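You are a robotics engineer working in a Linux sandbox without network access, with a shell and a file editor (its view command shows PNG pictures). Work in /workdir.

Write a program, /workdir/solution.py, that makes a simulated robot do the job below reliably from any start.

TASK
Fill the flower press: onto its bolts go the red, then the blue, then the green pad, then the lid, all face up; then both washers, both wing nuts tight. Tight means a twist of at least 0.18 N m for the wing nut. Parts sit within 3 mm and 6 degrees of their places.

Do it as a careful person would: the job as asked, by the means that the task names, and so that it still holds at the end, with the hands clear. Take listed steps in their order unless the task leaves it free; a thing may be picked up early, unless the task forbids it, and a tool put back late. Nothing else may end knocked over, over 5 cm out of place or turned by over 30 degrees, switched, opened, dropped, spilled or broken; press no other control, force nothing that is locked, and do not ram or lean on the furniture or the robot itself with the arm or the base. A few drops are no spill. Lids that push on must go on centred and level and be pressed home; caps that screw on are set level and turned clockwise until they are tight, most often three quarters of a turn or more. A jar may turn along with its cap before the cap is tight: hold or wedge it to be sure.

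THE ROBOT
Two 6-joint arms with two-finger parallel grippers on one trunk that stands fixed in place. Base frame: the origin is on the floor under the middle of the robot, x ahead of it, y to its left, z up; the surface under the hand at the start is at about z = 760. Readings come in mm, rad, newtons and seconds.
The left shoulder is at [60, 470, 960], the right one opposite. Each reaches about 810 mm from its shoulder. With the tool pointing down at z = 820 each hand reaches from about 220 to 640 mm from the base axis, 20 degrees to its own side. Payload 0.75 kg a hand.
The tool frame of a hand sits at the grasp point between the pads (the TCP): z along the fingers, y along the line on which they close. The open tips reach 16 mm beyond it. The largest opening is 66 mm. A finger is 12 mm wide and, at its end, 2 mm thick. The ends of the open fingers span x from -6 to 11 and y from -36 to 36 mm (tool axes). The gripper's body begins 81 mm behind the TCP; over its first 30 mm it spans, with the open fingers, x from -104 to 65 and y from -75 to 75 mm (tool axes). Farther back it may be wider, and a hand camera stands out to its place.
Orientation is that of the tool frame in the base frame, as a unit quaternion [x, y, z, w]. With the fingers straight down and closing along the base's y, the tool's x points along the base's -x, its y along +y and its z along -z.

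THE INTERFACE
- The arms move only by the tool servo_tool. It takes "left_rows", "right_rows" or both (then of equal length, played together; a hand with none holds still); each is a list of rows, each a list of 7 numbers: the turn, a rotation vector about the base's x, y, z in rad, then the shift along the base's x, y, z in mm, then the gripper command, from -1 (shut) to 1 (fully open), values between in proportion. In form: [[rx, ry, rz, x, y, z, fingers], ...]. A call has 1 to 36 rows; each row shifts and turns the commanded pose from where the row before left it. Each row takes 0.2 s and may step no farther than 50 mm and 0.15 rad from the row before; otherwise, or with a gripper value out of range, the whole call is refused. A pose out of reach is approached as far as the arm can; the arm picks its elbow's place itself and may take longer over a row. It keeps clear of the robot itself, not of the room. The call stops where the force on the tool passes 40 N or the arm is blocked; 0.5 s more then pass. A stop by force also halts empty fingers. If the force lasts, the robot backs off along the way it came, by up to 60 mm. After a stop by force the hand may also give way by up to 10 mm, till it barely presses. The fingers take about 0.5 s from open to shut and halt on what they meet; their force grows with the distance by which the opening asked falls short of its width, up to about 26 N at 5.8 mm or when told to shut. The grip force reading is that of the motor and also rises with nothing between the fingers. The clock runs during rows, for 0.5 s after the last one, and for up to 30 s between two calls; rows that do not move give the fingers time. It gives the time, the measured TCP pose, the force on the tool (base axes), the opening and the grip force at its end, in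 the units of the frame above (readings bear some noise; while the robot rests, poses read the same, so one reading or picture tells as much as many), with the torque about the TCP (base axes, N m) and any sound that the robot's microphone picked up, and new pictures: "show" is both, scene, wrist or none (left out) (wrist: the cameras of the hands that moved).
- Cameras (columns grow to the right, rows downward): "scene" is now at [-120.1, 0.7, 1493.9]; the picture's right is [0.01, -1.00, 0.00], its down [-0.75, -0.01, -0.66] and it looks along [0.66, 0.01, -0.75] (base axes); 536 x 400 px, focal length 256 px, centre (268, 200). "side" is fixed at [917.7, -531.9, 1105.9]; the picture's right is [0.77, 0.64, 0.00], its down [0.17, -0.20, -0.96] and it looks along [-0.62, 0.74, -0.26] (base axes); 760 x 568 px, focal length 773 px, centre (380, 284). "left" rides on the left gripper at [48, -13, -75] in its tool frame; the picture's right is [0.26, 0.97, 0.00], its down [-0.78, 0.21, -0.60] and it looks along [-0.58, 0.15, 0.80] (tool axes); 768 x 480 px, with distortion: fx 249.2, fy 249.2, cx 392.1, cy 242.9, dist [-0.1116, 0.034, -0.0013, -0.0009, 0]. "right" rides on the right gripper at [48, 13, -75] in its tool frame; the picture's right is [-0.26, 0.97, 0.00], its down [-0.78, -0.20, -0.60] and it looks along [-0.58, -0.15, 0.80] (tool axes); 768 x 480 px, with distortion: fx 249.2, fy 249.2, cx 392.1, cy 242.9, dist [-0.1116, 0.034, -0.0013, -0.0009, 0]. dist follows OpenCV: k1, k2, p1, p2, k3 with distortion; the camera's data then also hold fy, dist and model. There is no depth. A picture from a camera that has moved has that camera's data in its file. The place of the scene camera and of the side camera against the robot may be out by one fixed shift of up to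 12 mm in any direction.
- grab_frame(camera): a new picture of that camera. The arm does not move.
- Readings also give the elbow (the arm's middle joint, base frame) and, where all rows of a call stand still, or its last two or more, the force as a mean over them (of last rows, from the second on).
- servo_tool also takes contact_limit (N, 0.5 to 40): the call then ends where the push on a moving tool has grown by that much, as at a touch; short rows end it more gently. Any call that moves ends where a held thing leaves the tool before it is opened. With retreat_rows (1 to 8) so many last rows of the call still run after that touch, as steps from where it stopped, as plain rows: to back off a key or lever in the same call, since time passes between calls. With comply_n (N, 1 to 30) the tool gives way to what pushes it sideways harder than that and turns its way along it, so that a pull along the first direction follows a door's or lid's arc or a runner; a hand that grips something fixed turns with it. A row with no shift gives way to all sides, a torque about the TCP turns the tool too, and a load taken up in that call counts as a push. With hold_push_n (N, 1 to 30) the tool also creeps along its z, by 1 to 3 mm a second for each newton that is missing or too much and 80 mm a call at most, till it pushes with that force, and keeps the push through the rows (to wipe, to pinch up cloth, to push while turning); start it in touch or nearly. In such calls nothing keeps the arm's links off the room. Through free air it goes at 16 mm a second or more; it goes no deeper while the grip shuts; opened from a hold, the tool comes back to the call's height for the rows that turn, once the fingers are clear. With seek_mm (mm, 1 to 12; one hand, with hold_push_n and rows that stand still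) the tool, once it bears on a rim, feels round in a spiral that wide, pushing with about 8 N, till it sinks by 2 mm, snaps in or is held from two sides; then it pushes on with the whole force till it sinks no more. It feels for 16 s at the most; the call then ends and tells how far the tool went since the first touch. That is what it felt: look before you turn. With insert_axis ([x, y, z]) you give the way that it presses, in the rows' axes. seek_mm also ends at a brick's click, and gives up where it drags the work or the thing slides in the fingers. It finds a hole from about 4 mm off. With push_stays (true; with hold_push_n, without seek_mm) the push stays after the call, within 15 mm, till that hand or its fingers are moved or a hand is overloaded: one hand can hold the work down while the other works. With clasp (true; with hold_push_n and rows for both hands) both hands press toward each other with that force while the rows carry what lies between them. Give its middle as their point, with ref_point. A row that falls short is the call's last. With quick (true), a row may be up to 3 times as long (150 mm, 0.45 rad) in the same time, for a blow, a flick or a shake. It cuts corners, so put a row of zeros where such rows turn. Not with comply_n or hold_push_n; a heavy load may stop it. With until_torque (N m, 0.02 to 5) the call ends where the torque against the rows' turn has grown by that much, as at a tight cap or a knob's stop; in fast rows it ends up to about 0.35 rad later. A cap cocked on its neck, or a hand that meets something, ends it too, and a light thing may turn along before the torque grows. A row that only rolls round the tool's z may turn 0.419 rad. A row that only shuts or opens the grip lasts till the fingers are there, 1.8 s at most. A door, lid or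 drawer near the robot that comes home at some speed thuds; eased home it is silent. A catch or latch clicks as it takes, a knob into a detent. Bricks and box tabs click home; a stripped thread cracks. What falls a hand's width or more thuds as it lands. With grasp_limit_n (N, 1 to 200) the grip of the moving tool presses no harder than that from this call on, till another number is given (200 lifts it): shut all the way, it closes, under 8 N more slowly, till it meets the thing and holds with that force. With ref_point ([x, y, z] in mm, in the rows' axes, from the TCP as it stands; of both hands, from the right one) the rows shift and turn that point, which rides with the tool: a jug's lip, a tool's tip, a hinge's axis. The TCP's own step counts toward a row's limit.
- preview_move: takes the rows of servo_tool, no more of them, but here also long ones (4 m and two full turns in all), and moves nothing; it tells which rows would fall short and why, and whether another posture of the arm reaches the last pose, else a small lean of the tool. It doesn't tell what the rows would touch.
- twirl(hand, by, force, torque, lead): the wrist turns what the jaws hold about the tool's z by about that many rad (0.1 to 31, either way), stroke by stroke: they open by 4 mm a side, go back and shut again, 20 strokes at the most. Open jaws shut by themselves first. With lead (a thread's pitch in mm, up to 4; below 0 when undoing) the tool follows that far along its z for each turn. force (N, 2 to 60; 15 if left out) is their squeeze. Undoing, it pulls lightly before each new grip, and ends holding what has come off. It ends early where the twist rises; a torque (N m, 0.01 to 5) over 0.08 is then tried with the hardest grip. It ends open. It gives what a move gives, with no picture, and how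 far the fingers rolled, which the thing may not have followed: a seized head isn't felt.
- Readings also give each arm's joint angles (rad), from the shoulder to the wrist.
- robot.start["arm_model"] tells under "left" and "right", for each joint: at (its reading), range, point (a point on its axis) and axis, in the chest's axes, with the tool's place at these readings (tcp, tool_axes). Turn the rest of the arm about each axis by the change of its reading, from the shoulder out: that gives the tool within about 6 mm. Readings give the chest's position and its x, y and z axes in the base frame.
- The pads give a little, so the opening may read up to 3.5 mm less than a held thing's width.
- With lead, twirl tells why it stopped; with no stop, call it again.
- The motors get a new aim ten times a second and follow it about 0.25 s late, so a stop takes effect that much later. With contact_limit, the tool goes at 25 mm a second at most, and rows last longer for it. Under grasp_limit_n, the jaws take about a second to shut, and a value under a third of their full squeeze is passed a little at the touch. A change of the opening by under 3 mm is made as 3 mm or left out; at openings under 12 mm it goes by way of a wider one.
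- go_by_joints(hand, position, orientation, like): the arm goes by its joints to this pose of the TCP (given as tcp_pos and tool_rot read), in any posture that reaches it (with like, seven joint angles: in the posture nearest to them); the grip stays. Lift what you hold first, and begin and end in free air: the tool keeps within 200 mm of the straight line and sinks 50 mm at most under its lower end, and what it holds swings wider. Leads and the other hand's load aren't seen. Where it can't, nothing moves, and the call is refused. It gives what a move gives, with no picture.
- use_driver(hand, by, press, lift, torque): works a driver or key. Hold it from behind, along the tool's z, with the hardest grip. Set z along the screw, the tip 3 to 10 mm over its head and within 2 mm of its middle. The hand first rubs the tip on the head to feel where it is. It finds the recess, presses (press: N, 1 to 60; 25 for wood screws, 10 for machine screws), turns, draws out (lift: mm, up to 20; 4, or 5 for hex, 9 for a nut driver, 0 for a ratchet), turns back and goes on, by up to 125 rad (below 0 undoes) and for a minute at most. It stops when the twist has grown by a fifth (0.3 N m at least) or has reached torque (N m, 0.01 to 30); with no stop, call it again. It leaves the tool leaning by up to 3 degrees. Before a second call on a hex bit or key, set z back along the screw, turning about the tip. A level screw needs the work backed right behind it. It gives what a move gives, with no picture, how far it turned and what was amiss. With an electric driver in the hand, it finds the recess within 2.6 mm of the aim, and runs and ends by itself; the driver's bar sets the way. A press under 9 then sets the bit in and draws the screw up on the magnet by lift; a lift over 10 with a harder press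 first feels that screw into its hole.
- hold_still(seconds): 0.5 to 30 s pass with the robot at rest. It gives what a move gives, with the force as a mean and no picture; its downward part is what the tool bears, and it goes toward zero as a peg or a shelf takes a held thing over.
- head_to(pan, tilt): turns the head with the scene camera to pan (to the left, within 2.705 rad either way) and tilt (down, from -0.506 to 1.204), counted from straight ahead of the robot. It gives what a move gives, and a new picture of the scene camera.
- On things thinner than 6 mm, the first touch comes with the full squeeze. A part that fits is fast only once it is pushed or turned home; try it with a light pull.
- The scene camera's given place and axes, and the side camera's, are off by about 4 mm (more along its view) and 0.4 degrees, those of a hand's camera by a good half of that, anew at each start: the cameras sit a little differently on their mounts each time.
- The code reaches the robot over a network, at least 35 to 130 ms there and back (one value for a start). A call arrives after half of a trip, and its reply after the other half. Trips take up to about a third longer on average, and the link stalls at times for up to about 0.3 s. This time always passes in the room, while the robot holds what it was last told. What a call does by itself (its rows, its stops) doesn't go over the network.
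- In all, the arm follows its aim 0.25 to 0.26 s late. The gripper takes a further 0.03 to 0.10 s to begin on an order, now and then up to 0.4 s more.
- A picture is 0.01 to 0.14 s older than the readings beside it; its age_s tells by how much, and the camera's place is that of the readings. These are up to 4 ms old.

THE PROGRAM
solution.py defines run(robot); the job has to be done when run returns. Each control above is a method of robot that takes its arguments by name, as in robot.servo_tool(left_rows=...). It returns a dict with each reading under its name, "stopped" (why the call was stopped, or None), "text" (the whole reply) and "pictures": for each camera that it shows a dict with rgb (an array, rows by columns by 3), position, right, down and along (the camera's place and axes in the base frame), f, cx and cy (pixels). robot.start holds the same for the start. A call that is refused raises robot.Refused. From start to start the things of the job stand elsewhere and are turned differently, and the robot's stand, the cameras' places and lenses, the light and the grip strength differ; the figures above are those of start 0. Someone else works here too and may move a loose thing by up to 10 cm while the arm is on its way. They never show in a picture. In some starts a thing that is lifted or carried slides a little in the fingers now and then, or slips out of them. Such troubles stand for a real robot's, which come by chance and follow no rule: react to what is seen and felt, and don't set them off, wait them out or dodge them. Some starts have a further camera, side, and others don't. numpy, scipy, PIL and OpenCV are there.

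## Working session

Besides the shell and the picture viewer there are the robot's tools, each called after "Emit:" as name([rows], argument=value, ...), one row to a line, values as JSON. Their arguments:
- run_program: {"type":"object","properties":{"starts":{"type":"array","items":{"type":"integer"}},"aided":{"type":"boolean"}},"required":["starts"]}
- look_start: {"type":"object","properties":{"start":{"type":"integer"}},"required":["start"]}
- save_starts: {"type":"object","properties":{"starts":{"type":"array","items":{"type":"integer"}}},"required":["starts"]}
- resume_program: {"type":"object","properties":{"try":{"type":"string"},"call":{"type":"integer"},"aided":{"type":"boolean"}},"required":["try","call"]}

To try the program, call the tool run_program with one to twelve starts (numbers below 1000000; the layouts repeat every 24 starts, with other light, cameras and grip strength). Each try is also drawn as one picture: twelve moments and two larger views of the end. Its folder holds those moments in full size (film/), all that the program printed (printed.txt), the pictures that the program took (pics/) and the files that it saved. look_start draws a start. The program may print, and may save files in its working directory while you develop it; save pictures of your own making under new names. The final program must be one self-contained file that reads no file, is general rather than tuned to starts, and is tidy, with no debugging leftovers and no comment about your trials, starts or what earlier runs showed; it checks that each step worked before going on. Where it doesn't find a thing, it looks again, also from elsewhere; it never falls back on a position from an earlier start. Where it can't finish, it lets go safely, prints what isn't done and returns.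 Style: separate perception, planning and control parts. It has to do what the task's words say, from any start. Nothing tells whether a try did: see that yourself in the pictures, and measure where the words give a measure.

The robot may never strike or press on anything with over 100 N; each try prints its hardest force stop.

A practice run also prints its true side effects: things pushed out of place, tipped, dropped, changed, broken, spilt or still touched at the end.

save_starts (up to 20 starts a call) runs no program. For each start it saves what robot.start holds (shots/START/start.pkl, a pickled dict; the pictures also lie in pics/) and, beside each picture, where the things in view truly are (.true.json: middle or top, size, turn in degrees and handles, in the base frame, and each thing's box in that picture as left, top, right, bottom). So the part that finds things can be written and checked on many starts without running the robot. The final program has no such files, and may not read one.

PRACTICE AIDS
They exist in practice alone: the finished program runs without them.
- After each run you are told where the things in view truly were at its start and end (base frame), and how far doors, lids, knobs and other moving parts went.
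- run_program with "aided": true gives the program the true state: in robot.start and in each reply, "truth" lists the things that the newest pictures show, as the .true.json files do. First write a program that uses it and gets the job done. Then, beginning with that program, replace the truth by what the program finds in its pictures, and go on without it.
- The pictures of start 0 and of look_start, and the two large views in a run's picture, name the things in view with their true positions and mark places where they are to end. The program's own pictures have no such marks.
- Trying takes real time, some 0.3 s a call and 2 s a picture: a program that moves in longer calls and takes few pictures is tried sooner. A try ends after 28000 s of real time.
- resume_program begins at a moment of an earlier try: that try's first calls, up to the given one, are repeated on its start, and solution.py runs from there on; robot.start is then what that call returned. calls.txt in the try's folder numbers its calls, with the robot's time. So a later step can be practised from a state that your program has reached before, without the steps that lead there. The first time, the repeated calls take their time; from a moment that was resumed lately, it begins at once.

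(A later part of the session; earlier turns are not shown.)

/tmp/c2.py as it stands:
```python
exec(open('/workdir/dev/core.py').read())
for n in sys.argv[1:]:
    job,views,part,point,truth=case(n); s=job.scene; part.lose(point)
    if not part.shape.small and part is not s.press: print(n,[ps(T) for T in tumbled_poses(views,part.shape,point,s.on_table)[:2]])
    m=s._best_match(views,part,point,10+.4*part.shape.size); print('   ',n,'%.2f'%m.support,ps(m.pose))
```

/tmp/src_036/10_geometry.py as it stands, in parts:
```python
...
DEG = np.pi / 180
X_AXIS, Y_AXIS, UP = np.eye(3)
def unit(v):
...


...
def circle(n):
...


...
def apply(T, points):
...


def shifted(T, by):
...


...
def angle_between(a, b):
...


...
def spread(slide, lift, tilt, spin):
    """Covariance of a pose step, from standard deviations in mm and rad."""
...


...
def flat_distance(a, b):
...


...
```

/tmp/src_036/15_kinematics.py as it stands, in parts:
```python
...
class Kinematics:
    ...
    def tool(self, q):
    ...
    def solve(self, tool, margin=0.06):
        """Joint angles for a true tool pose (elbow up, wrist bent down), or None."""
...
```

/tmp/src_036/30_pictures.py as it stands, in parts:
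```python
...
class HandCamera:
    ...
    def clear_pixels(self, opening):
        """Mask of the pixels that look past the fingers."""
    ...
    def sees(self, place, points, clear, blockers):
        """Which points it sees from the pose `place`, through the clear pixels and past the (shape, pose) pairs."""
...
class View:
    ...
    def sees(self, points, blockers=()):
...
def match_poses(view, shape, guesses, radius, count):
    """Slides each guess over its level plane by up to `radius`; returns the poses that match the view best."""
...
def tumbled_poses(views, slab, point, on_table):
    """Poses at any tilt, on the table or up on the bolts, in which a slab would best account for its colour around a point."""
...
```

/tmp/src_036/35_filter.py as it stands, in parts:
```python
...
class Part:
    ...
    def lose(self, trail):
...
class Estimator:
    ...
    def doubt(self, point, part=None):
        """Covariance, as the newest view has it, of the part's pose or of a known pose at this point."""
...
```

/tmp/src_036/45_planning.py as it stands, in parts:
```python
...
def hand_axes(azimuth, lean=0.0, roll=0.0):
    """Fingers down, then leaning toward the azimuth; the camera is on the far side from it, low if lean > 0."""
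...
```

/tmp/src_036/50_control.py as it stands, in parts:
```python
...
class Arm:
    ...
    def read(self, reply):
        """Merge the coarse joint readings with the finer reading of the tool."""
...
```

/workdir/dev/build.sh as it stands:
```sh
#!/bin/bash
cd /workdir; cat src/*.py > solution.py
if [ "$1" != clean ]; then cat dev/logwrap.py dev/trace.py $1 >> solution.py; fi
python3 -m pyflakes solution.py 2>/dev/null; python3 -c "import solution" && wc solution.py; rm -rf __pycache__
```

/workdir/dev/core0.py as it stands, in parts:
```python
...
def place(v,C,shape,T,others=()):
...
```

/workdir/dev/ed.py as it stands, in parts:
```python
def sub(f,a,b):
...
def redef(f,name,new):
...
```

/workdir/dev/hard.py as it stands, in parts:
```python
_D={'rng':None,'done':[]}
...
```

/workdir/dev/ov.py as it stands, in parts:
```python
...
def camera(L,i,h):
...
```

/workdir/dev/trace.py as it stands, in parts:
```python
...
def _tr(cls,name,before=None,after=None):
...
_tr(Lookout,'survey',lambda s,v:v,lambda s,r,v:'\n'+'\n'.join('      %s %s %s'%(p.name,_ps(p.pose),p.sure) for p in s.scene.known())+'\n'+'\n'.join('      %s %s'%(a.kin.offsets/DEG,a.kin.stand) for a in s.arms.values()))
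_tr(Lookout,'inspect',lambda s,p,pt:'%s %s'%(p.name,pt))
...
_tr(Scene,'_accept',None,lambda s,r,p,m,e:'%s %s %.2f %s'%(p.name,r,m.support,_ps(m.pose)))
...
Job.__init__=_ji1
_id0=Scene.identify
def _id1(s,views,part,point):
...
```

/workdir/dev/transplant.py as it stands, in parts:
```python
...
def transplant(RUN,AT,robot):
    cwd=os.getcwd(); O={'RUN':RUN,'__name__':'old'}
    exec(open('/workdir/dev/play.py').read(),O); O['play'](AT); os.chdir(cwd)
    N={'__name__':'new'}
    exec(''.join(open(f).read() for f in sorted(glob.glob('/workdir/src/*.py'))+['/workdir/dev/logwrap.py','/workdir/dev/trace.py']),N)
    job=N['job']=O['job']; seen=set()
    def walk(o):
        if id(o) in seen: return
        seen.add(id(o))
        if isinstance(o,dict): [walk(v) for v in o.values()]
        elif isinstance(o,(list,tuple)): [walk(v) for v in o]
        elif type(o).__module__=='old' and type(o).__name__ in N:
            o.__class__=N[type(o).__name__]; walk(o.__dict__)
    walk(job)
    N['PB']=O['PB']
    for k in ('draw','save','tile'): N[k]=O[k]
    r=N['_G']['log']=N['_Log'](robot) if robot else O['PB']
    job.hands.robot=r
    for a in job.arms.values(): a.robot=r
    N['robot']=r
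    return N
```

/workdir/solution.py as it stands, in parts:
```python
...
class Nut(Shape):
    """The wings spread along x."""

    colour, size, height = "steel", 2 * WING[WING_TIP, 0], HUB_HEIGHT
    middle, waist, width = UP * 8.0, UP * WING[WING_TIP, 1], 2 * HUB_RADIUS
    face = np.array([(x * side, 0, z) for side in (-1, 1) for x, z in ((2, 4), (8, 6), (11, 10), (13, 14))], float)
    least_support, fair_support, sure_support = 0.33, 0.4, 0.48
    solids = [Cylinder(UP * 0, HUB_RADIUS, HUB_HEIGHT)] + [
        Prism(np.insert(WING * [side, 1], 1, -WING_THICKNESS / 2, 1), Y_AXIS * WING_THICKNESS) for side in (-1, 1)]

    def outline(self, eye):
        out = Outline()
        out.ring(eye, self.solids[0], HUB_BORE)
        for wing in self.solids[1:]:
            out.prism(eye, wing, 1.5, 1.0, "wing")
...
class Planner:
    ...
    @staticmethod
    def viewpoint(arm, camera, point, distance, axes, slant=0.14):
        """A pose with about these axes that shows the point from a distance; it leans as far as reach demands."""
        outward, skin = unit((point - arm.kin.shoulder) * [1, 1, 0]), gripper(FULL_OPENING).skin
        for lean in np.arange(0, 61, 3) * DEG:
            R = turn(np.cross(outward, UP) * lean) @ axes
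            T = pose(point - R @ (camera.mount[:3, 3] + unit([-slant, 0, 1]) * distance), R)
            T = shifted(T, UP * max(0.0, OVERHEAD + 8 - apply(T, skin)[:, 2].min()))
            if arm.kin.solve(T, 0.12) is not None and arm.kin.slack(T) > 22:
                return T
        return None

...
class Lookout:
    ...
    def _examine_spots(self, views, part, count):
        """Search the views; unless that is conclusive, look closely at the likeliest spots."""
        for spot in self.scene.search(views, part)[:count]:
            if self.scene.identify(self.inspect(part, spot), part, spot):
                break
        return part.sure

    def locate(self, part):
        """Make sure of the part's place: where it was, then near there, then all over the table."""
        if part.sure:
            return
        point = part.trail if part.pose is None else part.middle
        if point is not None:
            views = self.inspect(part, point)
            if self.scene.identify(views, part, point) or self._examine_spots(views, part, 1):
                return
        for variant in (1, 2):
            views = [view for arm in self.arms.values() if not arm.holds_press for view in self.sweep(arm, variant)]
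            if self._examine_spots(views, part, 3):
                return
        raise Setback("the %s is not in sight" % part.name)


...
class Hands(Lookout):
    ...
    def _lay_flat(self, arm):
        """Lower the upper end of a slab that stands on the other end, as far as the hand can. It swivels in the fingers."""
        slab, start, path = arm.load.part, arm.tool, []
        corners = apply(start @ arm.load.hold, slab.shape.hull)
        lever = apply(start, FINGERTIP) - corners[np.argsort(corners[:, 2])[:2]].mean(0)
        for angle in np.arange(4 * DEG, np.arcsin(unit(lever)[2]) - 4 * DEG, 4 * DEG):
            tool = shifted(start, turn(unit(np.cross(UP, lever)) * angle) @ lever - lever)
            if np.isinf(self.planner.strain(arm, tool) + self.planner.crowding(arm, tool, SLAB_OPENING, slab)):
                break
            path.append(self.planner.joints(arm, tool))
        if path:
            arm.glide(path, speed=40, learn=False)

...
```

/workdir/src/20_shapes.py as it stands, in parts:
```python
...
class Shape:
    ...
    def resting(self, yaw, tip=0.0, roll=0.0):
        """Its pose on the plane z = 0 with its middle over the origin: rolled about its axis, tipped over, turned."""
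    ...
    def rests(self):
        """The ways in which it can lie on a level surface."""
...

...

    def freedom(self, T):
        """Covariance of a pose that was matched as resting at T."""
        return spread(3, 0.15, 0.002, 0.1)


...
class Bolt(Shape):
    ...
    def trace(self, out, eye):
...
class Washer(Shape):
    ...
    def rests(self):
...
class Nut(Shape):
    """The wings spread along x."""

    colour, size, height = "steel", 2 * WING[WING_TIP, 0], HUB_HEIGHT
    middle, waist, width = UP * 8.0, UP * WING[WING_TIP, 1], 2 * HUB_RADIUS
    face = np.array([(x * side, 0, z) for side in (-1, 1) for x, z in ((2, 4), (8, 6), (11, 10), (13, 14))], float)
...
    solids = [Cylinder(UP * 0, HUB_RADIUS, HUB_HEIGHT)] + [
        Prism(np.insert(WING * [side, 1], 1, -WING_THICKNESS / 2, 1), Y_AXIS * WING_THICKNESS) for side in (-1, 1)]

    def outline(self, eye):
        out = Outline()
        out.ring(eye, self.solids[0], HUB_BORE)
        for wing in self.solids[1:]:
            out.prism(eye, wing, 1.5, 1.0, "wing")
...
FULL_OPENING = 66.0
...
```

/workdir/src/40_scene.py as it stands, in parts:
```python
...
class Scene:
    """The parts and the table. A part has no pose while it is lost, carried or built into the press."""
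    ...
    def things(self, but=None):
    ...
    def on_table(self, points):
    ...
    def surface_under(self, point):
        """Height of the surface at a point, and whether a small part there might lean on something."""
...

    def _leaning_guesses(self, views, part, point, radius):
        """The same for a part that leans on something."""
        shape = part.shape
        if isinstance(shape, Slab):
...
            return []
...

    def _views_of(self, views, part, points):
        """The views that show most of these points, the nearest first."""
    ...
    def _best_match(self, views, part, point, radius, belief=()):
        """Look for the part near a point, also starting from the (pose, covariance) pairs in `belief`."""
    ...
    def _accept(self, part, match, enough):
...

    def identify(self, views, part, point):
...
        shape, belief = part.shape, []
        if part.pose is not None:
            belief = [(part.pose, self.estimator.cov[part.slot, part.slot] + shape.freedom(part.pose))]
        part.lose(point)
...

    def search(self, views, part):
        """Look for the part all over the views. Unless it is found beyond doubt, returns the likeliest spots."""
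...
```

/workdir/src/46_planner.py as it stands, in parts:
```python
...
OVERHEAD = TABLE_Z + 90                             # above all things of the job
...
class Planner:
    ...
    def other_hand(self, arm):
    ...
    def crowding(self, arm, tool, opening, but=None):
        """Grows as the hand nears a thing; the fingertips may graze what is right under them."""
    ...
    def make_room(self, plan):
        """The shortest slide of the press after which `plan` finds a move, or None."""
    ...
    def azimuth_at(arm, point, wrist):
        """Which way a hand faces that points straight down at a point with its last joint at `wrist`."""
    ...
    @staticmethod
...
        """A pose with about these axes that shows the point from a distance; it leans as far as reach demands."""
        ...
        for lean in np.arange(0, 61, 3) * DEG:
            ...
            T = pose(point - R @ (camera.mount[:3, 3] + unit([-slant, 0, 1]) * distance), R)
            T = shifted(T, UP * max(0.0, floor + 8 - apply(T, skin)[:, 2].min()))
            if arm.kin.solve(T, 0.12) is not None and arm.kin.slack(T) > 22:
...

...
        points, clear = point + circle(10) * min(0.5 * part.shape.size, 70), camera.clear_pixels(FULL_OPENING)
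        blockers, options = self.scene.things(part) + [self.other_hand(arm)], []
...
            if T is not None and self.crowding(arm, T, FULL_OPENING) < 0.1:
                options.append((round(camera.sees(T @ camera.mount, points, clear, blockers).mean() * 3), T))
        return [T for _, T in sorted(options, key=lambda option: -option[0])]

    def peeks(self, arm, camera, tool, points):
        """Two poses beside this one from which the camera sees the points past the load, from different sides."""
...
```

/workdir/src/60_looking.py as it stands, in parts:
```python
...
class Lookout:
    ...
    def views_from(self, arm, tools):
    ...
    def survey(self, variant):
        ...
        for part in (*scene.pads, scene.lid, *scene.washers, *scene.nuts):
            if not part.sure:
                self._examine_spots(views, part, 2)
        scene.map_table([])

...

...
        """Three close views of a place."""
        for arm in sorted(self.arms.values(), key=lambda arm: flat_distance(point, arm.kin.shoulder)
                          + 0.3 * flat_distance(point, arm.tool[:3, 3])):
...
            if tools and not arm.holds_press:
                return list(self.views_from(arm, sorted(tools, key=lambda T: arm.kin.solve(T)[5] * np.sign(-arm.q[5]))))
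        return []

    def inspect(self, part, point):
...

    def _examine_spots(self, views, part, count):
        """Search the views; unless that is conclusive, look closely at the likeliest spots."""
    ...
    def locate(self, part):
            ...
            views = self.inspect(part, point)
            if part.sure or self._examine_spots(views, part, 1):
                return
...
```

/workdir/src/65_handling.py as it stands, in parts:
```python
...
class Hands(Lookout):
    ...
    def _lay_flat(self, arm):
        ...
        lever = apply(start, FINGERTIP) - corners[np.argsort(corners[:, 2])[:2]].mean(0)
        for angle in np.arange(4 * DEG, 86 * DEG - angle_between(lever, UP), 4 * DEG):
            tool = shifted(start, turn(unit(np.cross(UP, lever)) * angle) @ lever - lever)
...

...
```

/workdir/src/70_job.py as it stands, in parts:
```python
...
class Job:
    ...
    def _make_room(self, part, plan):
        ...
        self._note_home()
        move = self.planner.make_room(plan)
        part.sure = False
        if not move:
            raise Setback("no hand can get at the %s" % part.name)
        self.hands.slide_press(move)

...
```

```bash
cd /workdir && export OMP_NUM_THREADS=1 OPENBLAS_NUM_THREADS=1 && rm -rf /tmp/src_036 && cp -r src /tmp/src_036 && cat > /tmp/e.py <<'E'
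exec(open('/workdir/dev/ed.py').read())
sub('20','least_support, fair_support, sure_support = 0.33, 0.4, 0.48','least_support, fair_support, sure_support = 0.33, 0.39, 0.48')
sub('20','''    def freedom(self, T):
        """Covariance of a pose''','''    def leans(self):
        """Some ways in which a small part can lean on something."""
        return [self.resting(yaw * DEG, tip * DEG) for yaw in range(0, 360, 15) for tip in (30, 60)]

    def freedom(self, T):
        """Covariance of a pose''')
redef('40','Scene._leaning_guesses','''
    def _leaning_guesses(self, views, part, point, radius):
        """The same for a part that leans on something."""
        shape = part.shape
        if isinstance(shape, Slab):
            return [(T, spread(2.5, 3, 0.08, 0.04)) for T in tumbled_poses(views, shape, point, self.on_table)]
        z, uneven = self.surface_under(point)
        if not (shape.small and uneven):
            return []
        starts = [shifted(T, np.append(point[:2], z + 1.5)) for T in shape.rests() + shape.leans()]
        return [(T, shape.freedom(T) + spread(0, 2, 0.15, 0))
                for view in views[:2] for T in match_poses(view, shape, starts, radius, 5)]
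''')
redef('40','Scene.identify','''
    def identify(self, views, part, point):
        """Look for the part near a point in close views. Returns whether they leave it open if it is there."""
        shape, belief = part.shape, []
        if part.pose is not None:
            belief = [(part.pose, self.estimator.cov[part.slot, part.slot] + shape.freedom(part.pose))]
        part.lose(point)
        match = self._best_match(views, part, point, 10 + 0.4 * shape.size, belief)
        return not self._accept(part, match, shape.fair_support) and match.support > 0.9 * shape.least_support
''')
sub('46','''    def viewpoint(arm, camera, point, distance, axes, slant=0.14):''','''    def viewpoint(arm, camera, point, distance, axes, slant=0.14, floor=OVERHEAD):''')
sub('46','max(0.0, OVERHEAD + 8 - apply(T, skin)','max(0.0, floor + 8 - apply(T, skin)')
redef('46','Planner.close_viewpoints','''
    def close_viewpoints(self, arm, camera, part, point, low):
        """Poses all around that show the place from overhead or from low down, the clearest first."""
        points, clear = point + circle(10) * min(0.5 * part.shape.size, 70), camera.clear_pixels(FULL_OPENING)
        blockers, options = self.scene.things(part) + [self.other_hand(arm)], []
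        distance, floor = (135, point[2] + 22) if low else (185 if part.shape.small else 215, OVERHEAD)
        for wrist in np.array([-35, 35, 100, -100, 0] if low else [0, 70, -70, 135, -135]) * DEG:
            T = self.viewpoint(arm, camera, point, distance, hand_axes(self.azimuth_at(arm, point, wrist)), 0.3, floor)
            if T is not None and self.crowding(arm, T, FULL_OPENING) < 0.1:
                options.append((round(camera.sees(T @ camera.mount, points, clear, blockers).mean() * 3), T))
        return [T for _, T in sorted(options, key=lambda option: -option[0])]
''')
redef('60','Lookout.inspect','''
    def _close_views(self, part, point, low):
        """Three close views of a place."""
        for arm in sorted(self.arms.values(), key=lambda arm: flat_distance(point, arm.kin.shoulder)
                          + 0.3 * flat_distance(point, arm.tool[:3, 3])):
            tools = self.planner.close_viewpoints(arm, self.cameras[arm.side], part, point, low)[:3]
            if tools and not arm.holds_press:
                return list(self.views_from(arm, sorted(tools, key=lambda T: arm.kin.solve(T)[5] * np.sign(-arm.q[5]))))
        return []

    def inspect(self, part, point):
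        """Look for the part at a place, and for a small one also from low down if in doubt. Returns the first views."""
        views = self._close_views(part, point, low=False)
        if self.scene.identify(views, part, point) and part.shape.small and self.scene.on_table(point + 45 * circle(8)).all():
            self.scene.identify(self._close_views(part, point, low=True), part, point)
        return views
''')
sub('60','''            if self.scene.identify(self.inspect(part, spot), part, spot):
                break
''','''            if not part.sure:
                self.inspect(part, spot)
''')
sub('60','if self.scene.identify(views, part, point) or self._examine_spots','if part.sure or self._examine_spots')
sub('65','np.arcsin(unit(lever)[2]) - 4 * DEG','86 * DEG - angle_between(lever, UP)')
sub('70','''        move = self.planner.make_room(plan)
        if not move:
            part.sure = False
''','''        move = self.planner.make_room(plan)
        part.sure = False
        if not move:
''')
sub('/workdir/dev/trace.py',"_tr(Lookout,'inspect',lambda s,p,pt:'%s %s'%(p.name,pt))","_tr(Lookout,'inspect',lambda s,p,pt:'%s %s'%(p.name,pt))\n_tr(Lookout,'_close_views',None,lambda s,r,p,pt,low:low and 'LOW %d'%len(r))")
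E
python3 /tmp/e.py && grep -n "def angle_between" -A4 src/10_geometry.py; grep -n "def unit" -A3 src/10_geometry.py; python3 /tmp/c2.py 036_115_364 036_110_523; ls cases | tr '\n' ' '
```

```text
73:def angle_between(a, b):
74-    return float(np.arccos(np.clip(unit(a) @ unit(b), -1, 1)))
75-
76-
77-def nudged(T, step):
10:def unit(v):
11-    v = np.asarray(v, float)
12-    return v / np.maximum(np.linalg.norm(v, axis=-1, keepdims=True), 1e-12)
13-
    036_115_364 0.68 (496.4 43.2 767.9 y108.9 t52.8)
    036_110_523 0.37 (532.3 -17.6 760.1 y39.4 t0.1)
034_74_168_gre.pkl 034_74_223_lid.pkl 034_74_253_lid.pkl 034_74_296_lid.pkl 034_74_305_pre.pkl 034_74_332_was.pkl 034_74_341_was.pkl 034_74_388_was.pkl 034_88_101_red.pkl 034_88_156_blu.pkl 034_88_215_gre.pkl 034_88_269_lid.pkl 034_88_361_was.pkl 034_88_370_was.pkl 034_88_418_was.pkl 034_88_428_was.pkl 034_88_437_was.pkl 034_88_483_was.pkl 034_88_493_was.pkl 034_88_502_was.pkl 034_88_511_was.pkl 034_88_520_was.pkl 034_88_566_was.pkl 034_88_600_was.pkl 034_88_609_was.pkl 034_88_657_was.pkl 034_90_152_blu.pkl 034_90_235_lid.pkl 034_90_244_lid.pkl 034_90_290_lid.pkl 034_90_300_lid.pkl 034_90_309_lid.pkl 034_90_377_lid.pkl 034_90_446_was.pkl 034_90_472_was.pkl 034_90_98_red.pkl 
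```

```bash
cd /workdir && export OMP_NUM_THREADS=1 OPENBLAS_NUM_THREADS=1 && C=$(ls runs/036_start110/case_*_win.pkl runs/036_start105/case_*_win.pkl | sed -E 's#runs/(...)_start([0-9]+)/case_([0-9]+)_.*#\1_\2_\3#'); time python3 /tmp/c2.py $C; cat /tmp/c4.py
```

```text
    036_105_109 0.00 None
    036_105_119 0.00 None
    036_105_631 0.23 (507.4 -314.1 760.0 y104.6 t0.0)
    036_105_640 0.00 None
    036_105_712 0.39 (520.4 204.8 770.3 y-175.4 t117.1)
    036_105_721 0.38 (520.6 204.5 770.2 y-173.1 t118.3)
    036_105_786 0.57 (514.7 205.2 766.4 y151.3 t89.5)
    036_105_814 0.54 (517.0 214.9 760.0 y152.4 t0.2)
    036_105_844 0.51 (440.8 -135.5 760.0 y31.0 t0.1)
    036_105_99 0.55 (438.9 -103.7 766.4 y27.1 t91.2)
    036_110_407 0.60 (536.2 286.7 760.0 y179.3 t0.1)
    036_110_435 0.52 (481.0 -176.2 766.4 y-109.5 t90.0)
    036_110_468 0.53 (469.3 -171.9 760.0 y29.3 t0.1)
    036_110_514 0.00 None
    036_110_523 0.37 (532.3 -17.6 760.1 y39.4 t0.1)
    036_110_571 0.28 (355.8 -90.6 762.3 y179.3 t15.0)
    036_110_580 0.19 (749.2 -86.8 760.0 y11.8 t0.1)
    036_110_589 0.00 None
    036_110_636 0.34 (515.4 -9.6 766.3 y55.1 t90.5)
    036_110_645 0.27 (515.3 -327.4 766.5 y-114.7 t90.2)
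    036_110_655 0.00 None
    036_110_664 0.00 None
    036_110_673 0.26 (732.9 269.1 760.0 y-2.9 t0.0)
    036_110_719 0.27 (341.7 -90.2 761.4 y-0.5 t14.1)
    036_110_728 0.36 (515.0 -12.2 766.5 y62.1 t89.8)
    036_110_737 0.00 None
    036_110_784 0.30 (532.3 -15.5 760.0 y41.7 t0.0)
    036_110_793 0.00 None
    036_110_802 0.00 None
exec(open('/workdir/dev/core.py').read())
job,views,part,point,truth=case(sys.argv[1]); s=job.scene; P=job.planner; P.failures.clear(); part.pose=None; print(ps(s.press.pose),ps(s.rack),[(p.name,ps(p.pose)) for p in s.known()])
rng=np.random.default_rng(0); c=s.press.middle
n=0;bad=[]
while n<int(sys.argv[2]):
    p=np.array([c[0]+rng.uniform(-130,150),c[1]+rng.uniform(-200,190),0]); z,_=s.surface_under(p)
    T=shifted(part.shape.resting(rng.uniform(0,6.28),np.pi/2*(rng.random()<(.8 if part in s.nuts else .2))),p+UP*z)
    if least_gap(apply(T,part.shape.hull)+UP*.6,s.obstacles(part))<0 or 770<z<780: continue
    n+=1; part.pose=T; user=P.arms[SIDES[n%2]]
    gfs=(span_grips,axis_grips) if tilt_of(T)>.6 else (upright_grips,askew_grips)[:1+(part in s.nuts)]
    ok=any(P.strain(a,g.tool)<99 and not P.pinches_more(g,part) and P.crowding(a,g.tool,g.opening,part)<99 for gf in gfs for g in gf(part) for a in P.arms.values())
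    if not ok:
        t=time.time(); m=P.make_room(lambda:P.relay(part,user)); bad.append(not m)
        if not m: print(ps(T),user.side,'press gap %.0f rack gap %.0f'%(least_gap(apply(T,part.shape.hull),[(s.press.shape,s.press.pose)]),least_gap(apply(T,part.shape.hull)*[1,1,0]+UP*(z+4),[(x,s.rack) for x in Rack.solids[int(z>762):]])),'%.0fs'%(time.time()-t),flush=True)
print(part.name,sum(bad),len(bad),n)
real	2m18.579s
user	2m18.433s
sys	0m0.080s
```

```bash
cd /workdir && export OMP_NUM_THREADS=1 OPENBLAS_NUM_THREADS=1 && cat > /tmp/e.py <<'E'
exec(open('/workdir/dev/ed.py').read())
sub('20','= 0.33, 0.39, 0.48','= 0.33, 0.4, 0.48')
redef('40','Scene.identify','''
    def identify(self, views, part, point):
        """Look for the part near a point in close views. If they show only a doubtful match, returns where that is."""
        shape, belief = part.shape, []
        if part.pose is not None:
            belief = [(part.pose, self.estimator.cov[part.slot, part.slot] + shape.freedom(part.pose))]
        part.lose(point)
        match = self._best_match(views, part, point, 10 + 0.4 * shape.size, belief)
        doubtful = not self._accept(part, match, shape.fair_support) and match.support > 0.9 * shape.least_support
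        return apply(match.pose, shape.middle) if doubtful else None
''')
redef('60','Lookout.inspect','''
    def inspect(self, part, point):
        """Look for the part at a place, and for a small one also from low down if in doubt. Returns the first views."""
        views = self._close_views(part, point, low=False)
        hint = self.scene.identify(views, part, point)
        if hint is not None and part.shape.small and self.scene.on_table(hint + 45 * circle(8)).mean() > 0.7:
            self.scene.identify(self._close_views(part, hint, low=True), part, hint)
        return views
''')
E
python3 /tmp/e.py && cat >> dev/hard.py <<'E'
_ac0=Scene._accept
def _ac1(s,part,match,enough):
    g=_D['rng']
    if g is not None and part.shape.small and enough==part.shape.fair_support and not _D.pop('low',0) and match.support>enough and g.random()<.4:
        _D['low']=1; enough=2
    return _ac0(s,part,match,enough)
Scene._accept=_ac1
E
dev/build.sh dev/hard.py
```

```text
  2944  17074 147383 solution.py
```

Emit:
run_program(starts=[110,105,115,107,112,117], aided=true)

```text
start 110: the program ran to its end; ended at 2245 s after 1111 calls; force stops 0; side effects: none; picture: runs/037_start110/film.png
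truly, at the start (base frame, mm): flower press base middle [471.0, 103.0, 794.0], turned -77.0 degrees; poppy pad middle [281.0, 6.0, 777.0], turned -90.0 degrees; cornflower pad middle [361.0, 220.0, 777.0], turned -90.0 degrees; blotter pad middle [283.0, 220.0, 777.0], turned -90.0 degrees; flower press lid middle [359.0, 6.0, 779.0], turned -90.0 degrees; thick washer middle [444.0, 250.0, 763.0], turned -156.0 degrees; thick washer middle [339.0, -178.0, 763.0], turned -81.0 degrees; wing nut middle [535.0, 285.0, 766.0], turned -154.0 degrees; wing nut middle [476.0, -52.0, 766.0], turned -168.0 degrees; drying board middle [321.0, 113.0, 766.0], turned -90.0 degrees
truly, at the end (base frame, mm): flower press base middle [467.0, 104.0, 794.0], turned -77.0 degrees; poppy pad middle [466.0, 105.0, 778.0], turned -77.0 degrees; cornflower pad middle [467.0, 105.0, 787.0], turned 103.0 degrees; blotter pad middle [467.0, 105.0, 796.0], turned 103.0 degrees; flower press lid middle [466.0, 105.0, 807.0], turned -77.0 degrees; thick washer middle [449.0, 177.0, 816.0], turned -157.0 degrees; thick washer middle [483.0, 33.0, 816.0], turned -159.0 degrees; wing nut middle [450.0, 177.0, 829.0], turned -55.0 degrees; wing nut middle [483.0, 32.0, 829.0], turned -132.0 degrees; round brush middle [564.0, -475.0, 775.0], turned 90.0 degrees; drying board middle [321.0, 113.0, 766.0], turned -90.0 degrees
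truly, parts that move: sketchbook cover turns from 0 (shut) to 180 (open) degrees: 180 at the start, 180 to 180 on the way, 180 at the end; painted page turns from 0 (shut) to 180 (open) degrees: -0 at the start, -0 to -0 on the way, -0 at the end
Setback in 'tighten the right wing nut': injected drop
Setback in 'tighten the right wing nut': the press is no longer where it was
Setback in 'tighten the left wing nut': the right hand is held up
Setback in 'again': the fingers missed the nut's hub
The press is filled and both wing nuts are tight.

start 105: the program ran to its end; ended at 2558 s after 1247 calls; force stops 0; side effects: none; picture: runs/037_start105/film.png
truly, at the start (base frame, mm): flower press base middle [456.0, 81.0, 794.0], turned 88.0 degrees; poppy pad middle [281.0, 1.0, 777.0], turned -91.0 degrees; cornflower pad middle [363.0, 214.0, 777.0], turned -91.0 degrees; blotter pad middle [285.0, 215.0, 777.0], turned -91.0 degrees; flower press lid middle [359.0, 0.0, 779.0], turned -91.0 degrees; thick washer middle [459.0, 249.0, 763.0], turned 152.0 degrees; thick washer middle [425.0, -47.0, 763.0], turned -117.0 degrees; wing nut middle [519.0, 107.0, 766.0], turned 105.0 degrees; wing nut middle [444.0, -117.0, 766.0], turned 26.0 degrees; drying board middle [322.0, 107.0, 766.0], turned -91.0 degrees
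truly, at the end (base frame, mm): flower press base middle [456.0, 82.0, 794.0], turned 88.0 degrees; poppy pad middle [456.0, 82.0, 778.0], turned -92.0 degrees; cornflower pad middle [456.0, 82.0, 787.0], turned 88.0 degrees; blotter pad middle [456.0, 82.0, 796.0], turned 88.0 degrees; flower press lid middle [455.0, 82.0, 807.0], turned -92.0 degrees; thick washer middle [459.0, 156.0, 816.0], turned 170.0 degrees; thick washer middle [453.0, 8.0, 816.0], turned 177.0 degrees; wing nut middle [459.0, 156.0, 829.0], turned 152.0 degrees; wing nut middle [453.0, 8.0, 829.0], turned 20.0 degrees; round brush middle [564.0, -475.0, 775.0], turned 90.0 degrees; drying board middle [322.0, 107.0, 766.0], turned -91.0 degrees
truly, parts that move: sketchbook cover turns from 0 (shut) to 180 (open) degrees: 180 at the start, 180 to 180 on the way, 180 at the end; painted page turns from 0 (shut) to 180 (open) degrees: -0 at the start, -0 to -0 on the way, -0 at the end
Setback in 'put the left washer on': injected drop
Setback in 'put the right washer on': injected drop
Setback in 'put the right washer on': the press is no longer where it was
Setback in 'stand the wing nuts up': the wing nut is no longer where it was
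Setback in 'stand the wing nuts up': the left hand is held up
Setback in 'stand the wing nuts up': stopped in row 9 (left hand): the held thing left the tool; the commanded pose is now the measured one
Setback in 'tighten the right wing nut': injected drop
Setback in 'tighten the right wing nut': stopped in row 28 (right hand): the held thing left the tool; the commanded pose is now the measured one
The press is filled and both wing nuts are tight.

start 115: the program ran to its end; ended at 4942 s after 2165 calls; force stops 0; side effects: none; picture: runs/037_start115/film.png
truly, at the start (base frame, mm): flower press base middle [452.0, 117.0, 794.0], turned -81.0 degrees; poppy pad middle [289.0, -25.0, 777.0], turned -90.0 degrees; cornflower pad middle [366.0, 189.0, 777.0], turned -90.0 degrees; blotter pad middle [288.0, 189.0, 777.0], turned -90.0 degrees; flower press lid middle [367.0, -25.0, 779.0], turned -90.0 degrees; thick washer middle [435.0, 255.0, 763.0], turned -80.0 degrees; thick washer middle [427.0, -76.0, 763.0], turned -99.0 degrees; wing nut middle [501.0, 280.0, 766.0], turned -139.0 degrees; wing nut middle [352.0, -168.0, 766.0], turned -31.0 degrees; drying board middle [328.0, 82.0, 766.0], turned -90.0 degrees
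truly, at the end (base frame, mm): flower press base middle [454.0, 37.0, 794.0], turned -81.0 degrees; poppy pad middle [454.0, 37.0, 778.0], turned -81.0 degrees; cornflower pad middle [454.0, 36.0, 787.0], turned 99.0 degrees; blotter pad middle [454.0, 36.0, 796.0], turned 99.0 degrees; flower press lid middle [454.0, 36.0, 807.0], turned -82.0 degrees; thick washer middle [443.0, 110.0, 816.0], turned 138.0 degrees; thick washer middle [465.0, -36.0, 816.0], turned -14.0 degrees; wing nut middle [444.0, 110.0, 829.0], turned -55.0 degrees; wing nut middle [465.0, -36.0, 829.0], turned 48.0 degrees; round brush middle [564.0, -475.0, 775.0], turned 90.0 degrees; drying board middle [328.0, 82.0, 766.0], turned -90.0 degrees
truly, parts that move: sketchbook cover turns from 0 (shut) to 180 (open) degrees: 180 at the start, 180 to 180 on the way, 180 at the end; painted page turns from 0 (shut) to 180 (open) degrees: -0 at the start, -0 to -0 on the way, -0 at the end; craft dryer switch slides from 0 (shut) to 12 (open) mm: 0 at the start, 0 to 0 on the way, 0 at the end; top art cabinet drawer slides from 0 (shut) to 415 (open) mm: 0 at the start, 0 to 0 on the way, 0 at the end
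Setback in 'put the left washer on': injected drop
Setback in 'put the left washer on': the left hand is held up
Setback in 'put the right washer on': the washer is no longer where it was
Setback in 'tighten the right wing nut': injected drop
Setback in 'again': the wing nut is not in sight
Setback in 'again': the wing nut is not in sight
Setback in 'again': the wing nut is not in sight
Setback in 'again': the wing nut is not in sight
Setback in 'again': the wing nut is not in sight
Setback in 'again': the wing nut is not in sight
Setback in 'again': the wing nut is not in sight
Not done: again; slide the press back to its place

start 107: the program ran to its end; ended at 1366 s after 677 calls; force stops 0; side effects: none; picture: runs/037_start107/film.png
truly, at the start (base frame, mm): flower press base middle [491.0, 126.0, 794.0], turned -88.0 degrees; poppy pad middle [338.0, 5.0, 777.0], turned -90.0 degrees; cornflower pad middle [416.0, 219.0, 777.0], turned -90.0 degrees; blotter pad middle [338.0, 219.0, 777.0], turned -90.0 degrees; flower press lid middle [416.0, 5.0, 779.0], turned -90.0 degrees; thick washer middle [502.0, 257.0, 763.0], turned -91.0 degrees; thick washer middle [430.0, -197.0, 763.0], turned -153.0 degrees; wing nut middle [593.0, 193.0, 766.0], turned 82.0 degrees; wing nut middle [497.0, -67.0, 766.0], turned -140.0 degrees; drying board middle [377.0, 112.0, 766.0], turned -90.0 degrees
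truly, at the end (base frame, mm): flower press base middle [488.0, 129.0, 794.0], turned -88.0 degrees; poppy pad middle [487.0, 129.0, 778.0], turned -88.0 degrees; cornflower pad middle [488.0, 129.0, 787.0], turned 92.0 degrees; blotter pad middle [487.0, 129.0, 796.0], turned 92.0 degrees; flower press lid middle [487.0, 129.0, 807.0], turned -88.0 degrees; thick washer middle [552.0, 145.0, 763.0], turned 12.0 degrees; thick washer middle [430.0, -197.0, 763.0], turned -153.0 degrees; wing nut middle [593.0, 193.0, 766.0], turned 82.0 degrees; wing nut middle [497.0, -67.0, 766.0], turned -140.0 degrees; drying board middle [377.0, 112.0, 766.0], turned -90.0 degrees; round brush middle [614.0, -475.0, 775.0], turned 90.0 degrees
truly, parts that move: sketchbook cover turns from 0 (shut) to 180 (open) degrees: 180 at the start, 180 to 180 on the way, 180 at the end; painted page turns from 0 (shut) to 180 (open) degrees: -0 at the start, -0 to -0 on the way, -0 at the end
Setback in 'put the red pad on': the press is no longer where it was
Setback in 'put the left washer on': injected drop
Setback in 'put the left washer on': the washer has tipped in the fingers
Setback in 'put the left washer on': the left hand is held up
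Setback in 'put the left washer on': the left hand is held up
Setback in 'put the left washer on': the left hand is held up
Setback in 'put the left washer on': the left hand is held up
Setback in 'put the left washer on': the left hand is held up
Not done: put the left washer on; put the right washer on; find both wing nuts; stand the wing nuts up; tighten the right wing nut; tighten the left wing nut; again; slide the press back to its place

start 112: the program ran to its end; ended at 2513 s after 1266 calls; force stops 0; side effects: none; picture: runs/037_start112/film.png
truly, at the start (base frame, mm): flower press base middle [465.0, 73.0, 794.0], turned -86.0 degrees; poppy pad middle [280.0, -14.0, 777.0], turned -91.0 degrees; cornflower pad middle [363.0, 198.0, 777.0], turned -91.0 degrees; blotter pad middle [285.0, 200.0, 777.0], turned -91.0 degrees; flower press lid middle [345.0, -84.0, 778.0], turned 91.0 degrees; thick washer middle [449.0, 213.0, 763.0], turned 32.0 degrees; thick washer middle [469.0, -173.0, 763.0], turned -88.0 degrees; wing nut middle [475.0, 279.0, 766.0], turned 97.0 degrees; wing nut middle [428.0, -80.0, 766.0], turned 110.0 degrees; drying board middle [321.0, 92.0, 766.0], turned -91.0 degrees
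truly, at the end (base frame, mm): flower press base middle [468.0, 71.0, 794.0], turned -86.0 degrees; poppy pad middle [468.0, 71.0, 778.0], turned -86.0 degrees; cornflower pad middle [469.0, 72.0, 787.0], turned 94.0 degrees; blotter pad middle [469.0, 73.0, 796.0], turned 94.0 degrees; flower press lid middle [468.0, 72.0, 807.0], turned 95.0 degrees; thick washer middle [462.0, 145.0, 816.0], turned 161.0 degrees; thick washer middle [474.0, -2.0, 816.0], turned 44.0 degrees; wing nut middle [463.0, 145.0, 829.0], turned -38.0 degrees; wing nut middle [474.0, -2.0, 829.0], turned -179.0 degrees; round brush middle [564.0, -475.0, 775.0], turned 90.0 degrees; drying board middle [321.0, 92.0, 766.0], turned -91.0 degrees
truly, parts that move: sketchbook cover turns from 0 (shut) to 180 (open) degrees: 180 at the start, 180 to 180 on the way, 180 at the end; painted page turns from 0 (shut) to 180 (open) degrees: -0 at the start, -0 to -0 on the way, -0 at the end
Setback in 'put the left washer on': injected drop
Setback in 'put the right washer on': injected drop
Setback in 'put the right washer on': the press is no longer where it was
Setback in 'again': the wing nut is no longer on its bolt
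Setback in 'again': the fingers missed the nut's hub
Setback in 'again': stopped in row 18 (right hand): the arm was blocked; the commanded pose is now the measured one
Setback in 'again': the wing nut has slipped
The press is filled and both wing nuts are tight.

start 117: the program ran to its end; ended at 2595 s after 1314 calls; force stops 0; side effects: none; picture: runs/037_start117/film.png
truly, at the start (base frame, mm): flower press base middle [445.0, 69.0, 794.0], turned -99.0 degrees; poppy pad middle [278.0, 6.0, 777.0], turned -91.0 degrees; cornflower pad middle [359.0, 219.0, 777.0], turned -91.0 degrees; blotter pad middle [281.0, 220.0, 777.0], turned -91.0 degrees; flower press lid middle [356.0, 5.0, 779.0], turned -91.0 degrees; thick washer middle [469.0, 214.0, 763.0], turned -102.0 degrees; thick washer middle [460.0, -55.0, 763.0], turned 130.0 degrees; wing nut middle [649.0, 198.0, 766.0], turned -23.0 degrees; wing nut middle [457.0, -126.0, 766.0], turned -129.0 degrees; drying board middle [318.0, 112.0, 766.0], turned -91.0 degrees
truly, at the end (base frame, mm): flower press base middle [440.0, 69.0, 794.0], turned -100.0 degrees; poppy pad middle [440.0, 70.0, 778.0], turned -100.0 degrees; cornflower pad middle [439.0, 70.0, 787.0], turned 80.0 degrees; blotter pad middle [439.0, 70.0, 796.0], turned 80.0 degrees; flower press lid middle [439.0, 70.0, 807.0], turned -100.0 degrees; thick washer middle [453.0, 142.0, 816.0], turned -109.0 degrees; thick washer middle [426.0, -3.0, 816.0], turned 167.0 degrees; wing nut middle [452.0, 142.0, 829.0], turned -53.0 degrees; wing nut middle [427.0, -4.0, 829.0], turned 172.0 degrees; round brush middle [564.0, -475.0, 775.0], turned 90.0 degrees; drying board middle [318.0, 112.0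, 766.0], turned -91.0 degrees
truly, parts that move: sketchbook cover turns from 0 (shut) to 180 (open) degrees: 180 at the start, 180 to 180 on the way, 180 at the end; painted page turns from 0 (shut) to 180 (open) degrees: -0 at the start, -0 to -0 on the way, -0 at the end
Setback in 'put the right washer on': injected drop
Setback in 'tighten the right wing nut': injected drop
Setback in 'tighten the left wing nut': the wing nut has tipped in the fingers
Setback in 'tighten the left wing nut': injected break
Setback in 'again': the wing nut is no longer on its bolt
Setback in 'again': the fingers missed the nut's hub
Setback in 'again': stopped in row 16 (right hand): the arm was blocked; the commanded pose is now the measured one
The press is filled and both wing nuts are tight.
```

```bash
cd /workdir; grep -n "== put the left washer" -A75 runs/037_start107/trace.txt | cut -c1-190 | cut -d- -f2-
```

```text
190: 409   922 == put the left washer on cpu 182
 409   922 pick left washer (501.2 260.8 759.9 y-0.0 t0.0) upright_grips c0.0 lean 0/0 goal (486.4 207.0 812.5 y46.8 t0.2)
 414   929  _follow -> washer Washer 0.78 n45 d[ 0.31 -0.1  -0.93  0.   -0.04 -0.  ]
 417   932  _follow -> washer Washer 0.85 n61 d[-0.18  0.13 -0.04  0.    0.   -0.  ]
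 420   937  _lower_around -> miss [-0.01  0.49  0.07  0.07  0.04 -0.12]
 421   939  shut_on -> True 17.6
 423   947 DROP washer (531.7 178.8 810.4 y43.6 t9.8)
 423   947 !! Setback in 'put the left washer on': injected drop
 425   952 inspect washer [531.96 178.66 767.  ]
 435   969  _accept -> washer True 0.72 (525.0 181.6 760.0 y0.0 t0.0)
 435   969 pick left washer (525.0 181.6 760.0 y0.0 t0.0) upright_grips c4.4 lean 20/20 goal (486.4 207.0 812.5 y-178.2 t0.2)
 440   978  _follow -> washer Washer 0.78 n56 d[ 0.53 -0.76 -0.04  0.   -0.06  0.  ]
 443   981  _follow -> washer Washer 0.78 n65 d[-0.56 -0.06 -0.49  0.    0.15 -0.  ]
 448   988  _lower_around -> miss [ 0.62  0.21 -0.58  0.17 -0.11  0.17]
 449   991  shut_on -> True 17.6
 454  1005 held_pose -> [-0.06  0.07 -0.58 -0.03 -0.44  0.03] False
 454  1005 _follow -> press Press 0.73 n71 d[-0.2   0.29 -1.24  0.2  -1.16  0.62]
 454  1005 _follow -> press Bolt 0.66 n19 d[-0.32 -0.41  0.11 -0.03 -0.    0.1 ]
 457  1009 held_pose -> [-0.    0.07 -0.67  0.16 -0.27 -0.13] False
 457  1009 _follow -> press Press 0.75 n74 d[ 0.39  2.52 -3.12 -0.15  0.02  0.18]
 457  1009 _follow -> press Bolt 0.69 n18 d[-0.71  0.98  0.15 -0.01 -0.01  0.25]
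 469  1033 _touch_down -> landing [ 4.08 -1.04] miss [-10.59   2.24  -0.31  -2.95  -1.26  -3.92] F[-1.4  0.9  4.1]
 471  1034 held_pose -> [-3.53  0.2  -1.69 -0.2  22.07  0.12] True
 471  1034 !! Setback in 'put the left washer on': the washer has tipped in the fingers
 472  1035 reset_aim -> left False
 479  1055 let_go (534.2 174.9 794.2 y-2.1 t23.8)
 483  1064 inspect washer [531.38 174.32 767.  ]
 484  1065  reset_aim -> left False
 489  1073  reset_aim -> left False
 493  1079  reset_aim -> left False
 496  1084  _accept -> washer False 0.00 None
 496  1084 _accept -> washer True 0.81 (552.1 148.9 760.0 y0.0 t0.0)
 496  1084 pick left washer (552.1 148.9 760.0 y0.0 t0.0) upright_grips c0.6 lean 10/10 goal (485.7 207.5 812.5 y-27.8 t0.2)
 497  1086  reset_aim -> left False
 502  1094  _follow -> washer Washer 0.86 n52 d[ 0.32  0.38  0.43  0.   -0.04 -0.  ]
 505  1097  _follow -> washer Washer 0.84 n64 d[-0.41  0.06  0.96 -0.02  0.03  0.01]
 512  1108 !! Setback in 'put the left washer on': the left hand is held up
 514  1112 inspect washer [552.05 149.25 767.06]
 515  1113  reset_aim -> left False
 520  1120  reset_aim -> left False
 524  1126  reset_aim -> left False
 527  1132  _accept -> washer False 0.80 (551.9 149.3 760.0 y-0.0 t0.0)
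 528  1133  reset_aim -> left False
 532  1138  reset_aim -> left False
 536  1145  reset_aim -> left False
 539  1150  _close_views -> LOW 3
 539  1150  _accept -> washer True 0.79 (551.9 149.0 760.0 y-0.0 t0.0)
 539  1150 pick left washer (551.9 149.0 760.0 y-0.0 t0.0) upright_grips c0.8 lean -20/-20 goal (485.6 207.5 812.5 y-147.8 t0.2)
 540  1152  reset_aim -> left False
 545  1161  _follow -> washer Washer 0.80 n39 d[-0.42  0.45 -0.13  0.06  0.02 -0.  ]
 548  1163  _follow -> washer Washer 0.77 n48 d[-0.23 -0.18  0.13  0.13  0.09  0.  ]
 555  1175 !! Setback in 'put the left washer on': the left hand is held up
 557  1180 inspect washer [551.4  149.35 767.  ]
 558  1180  reset_aim -> left False
 563  1187  reset_aim -> left False
 567  1193  reset_aim -> left False
 570  1199  _accept -> washer False 0.78 (551.9 149.2 760.0 y-0.0 t0.0)
 571  1200  reset_aim -> left False
 575  1205  reset_aim -> left False
 579  1212  reset_aim -> left False
 582  1217  _close_views -> LOW 3
 582  1217  _accept -> washer True 0.78 (551.7 149.2 760.0 y-0.0 t0.0)
 582  1217 pick left washer (551.7 149.2 760.0 y-0.0 t0.0) upright_grips c1.3 lean 10/10 goal (485.6 207.5 812.5 y-27.8 t0.2)
 583  1219  reset_aim -> left False
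 588  1225  _follow -> washer Washer 0.85 n52 d[ 0.12  0.2   0.08  0.02 -0.03  0.  ]
 591  1228  _follow -> washer Washer 0.85 n64 d[-0.11  0.03  0.13  0.08 -0.03  0.01]
 598  1240 !! Setback in 'put the left washer on': the left hand is held up
 600  1244 inspect washer [551.73 149.42 767.  ]
 601  1245  reset_aim -> left False
 606  1252  reset_aim -> left False
 610  1258  reset_aim -> left False
 613  1263  _accept -> washer True 0.78 (552.1 149.3 760.0 y0.0 t0.0)
 613  1263 pick left washer (552.1 149.3 760.0 y0.0 t0.0) upright_grips c1.3 lean 10/10 goal (485.6 207.5 812.5 y62.2 t0.2)
 614  1264  reset_aim -> left False
 619  1270  _follow -> washer Washer 0.87 n52 d[-0.4   0.08  0.21  0.03  0.05  0.01]
 622  1273  _follow -> washer Washer 0.83 n64 d[-0.32  0.07  0.89 -0.15  0.04 -0.01]
```

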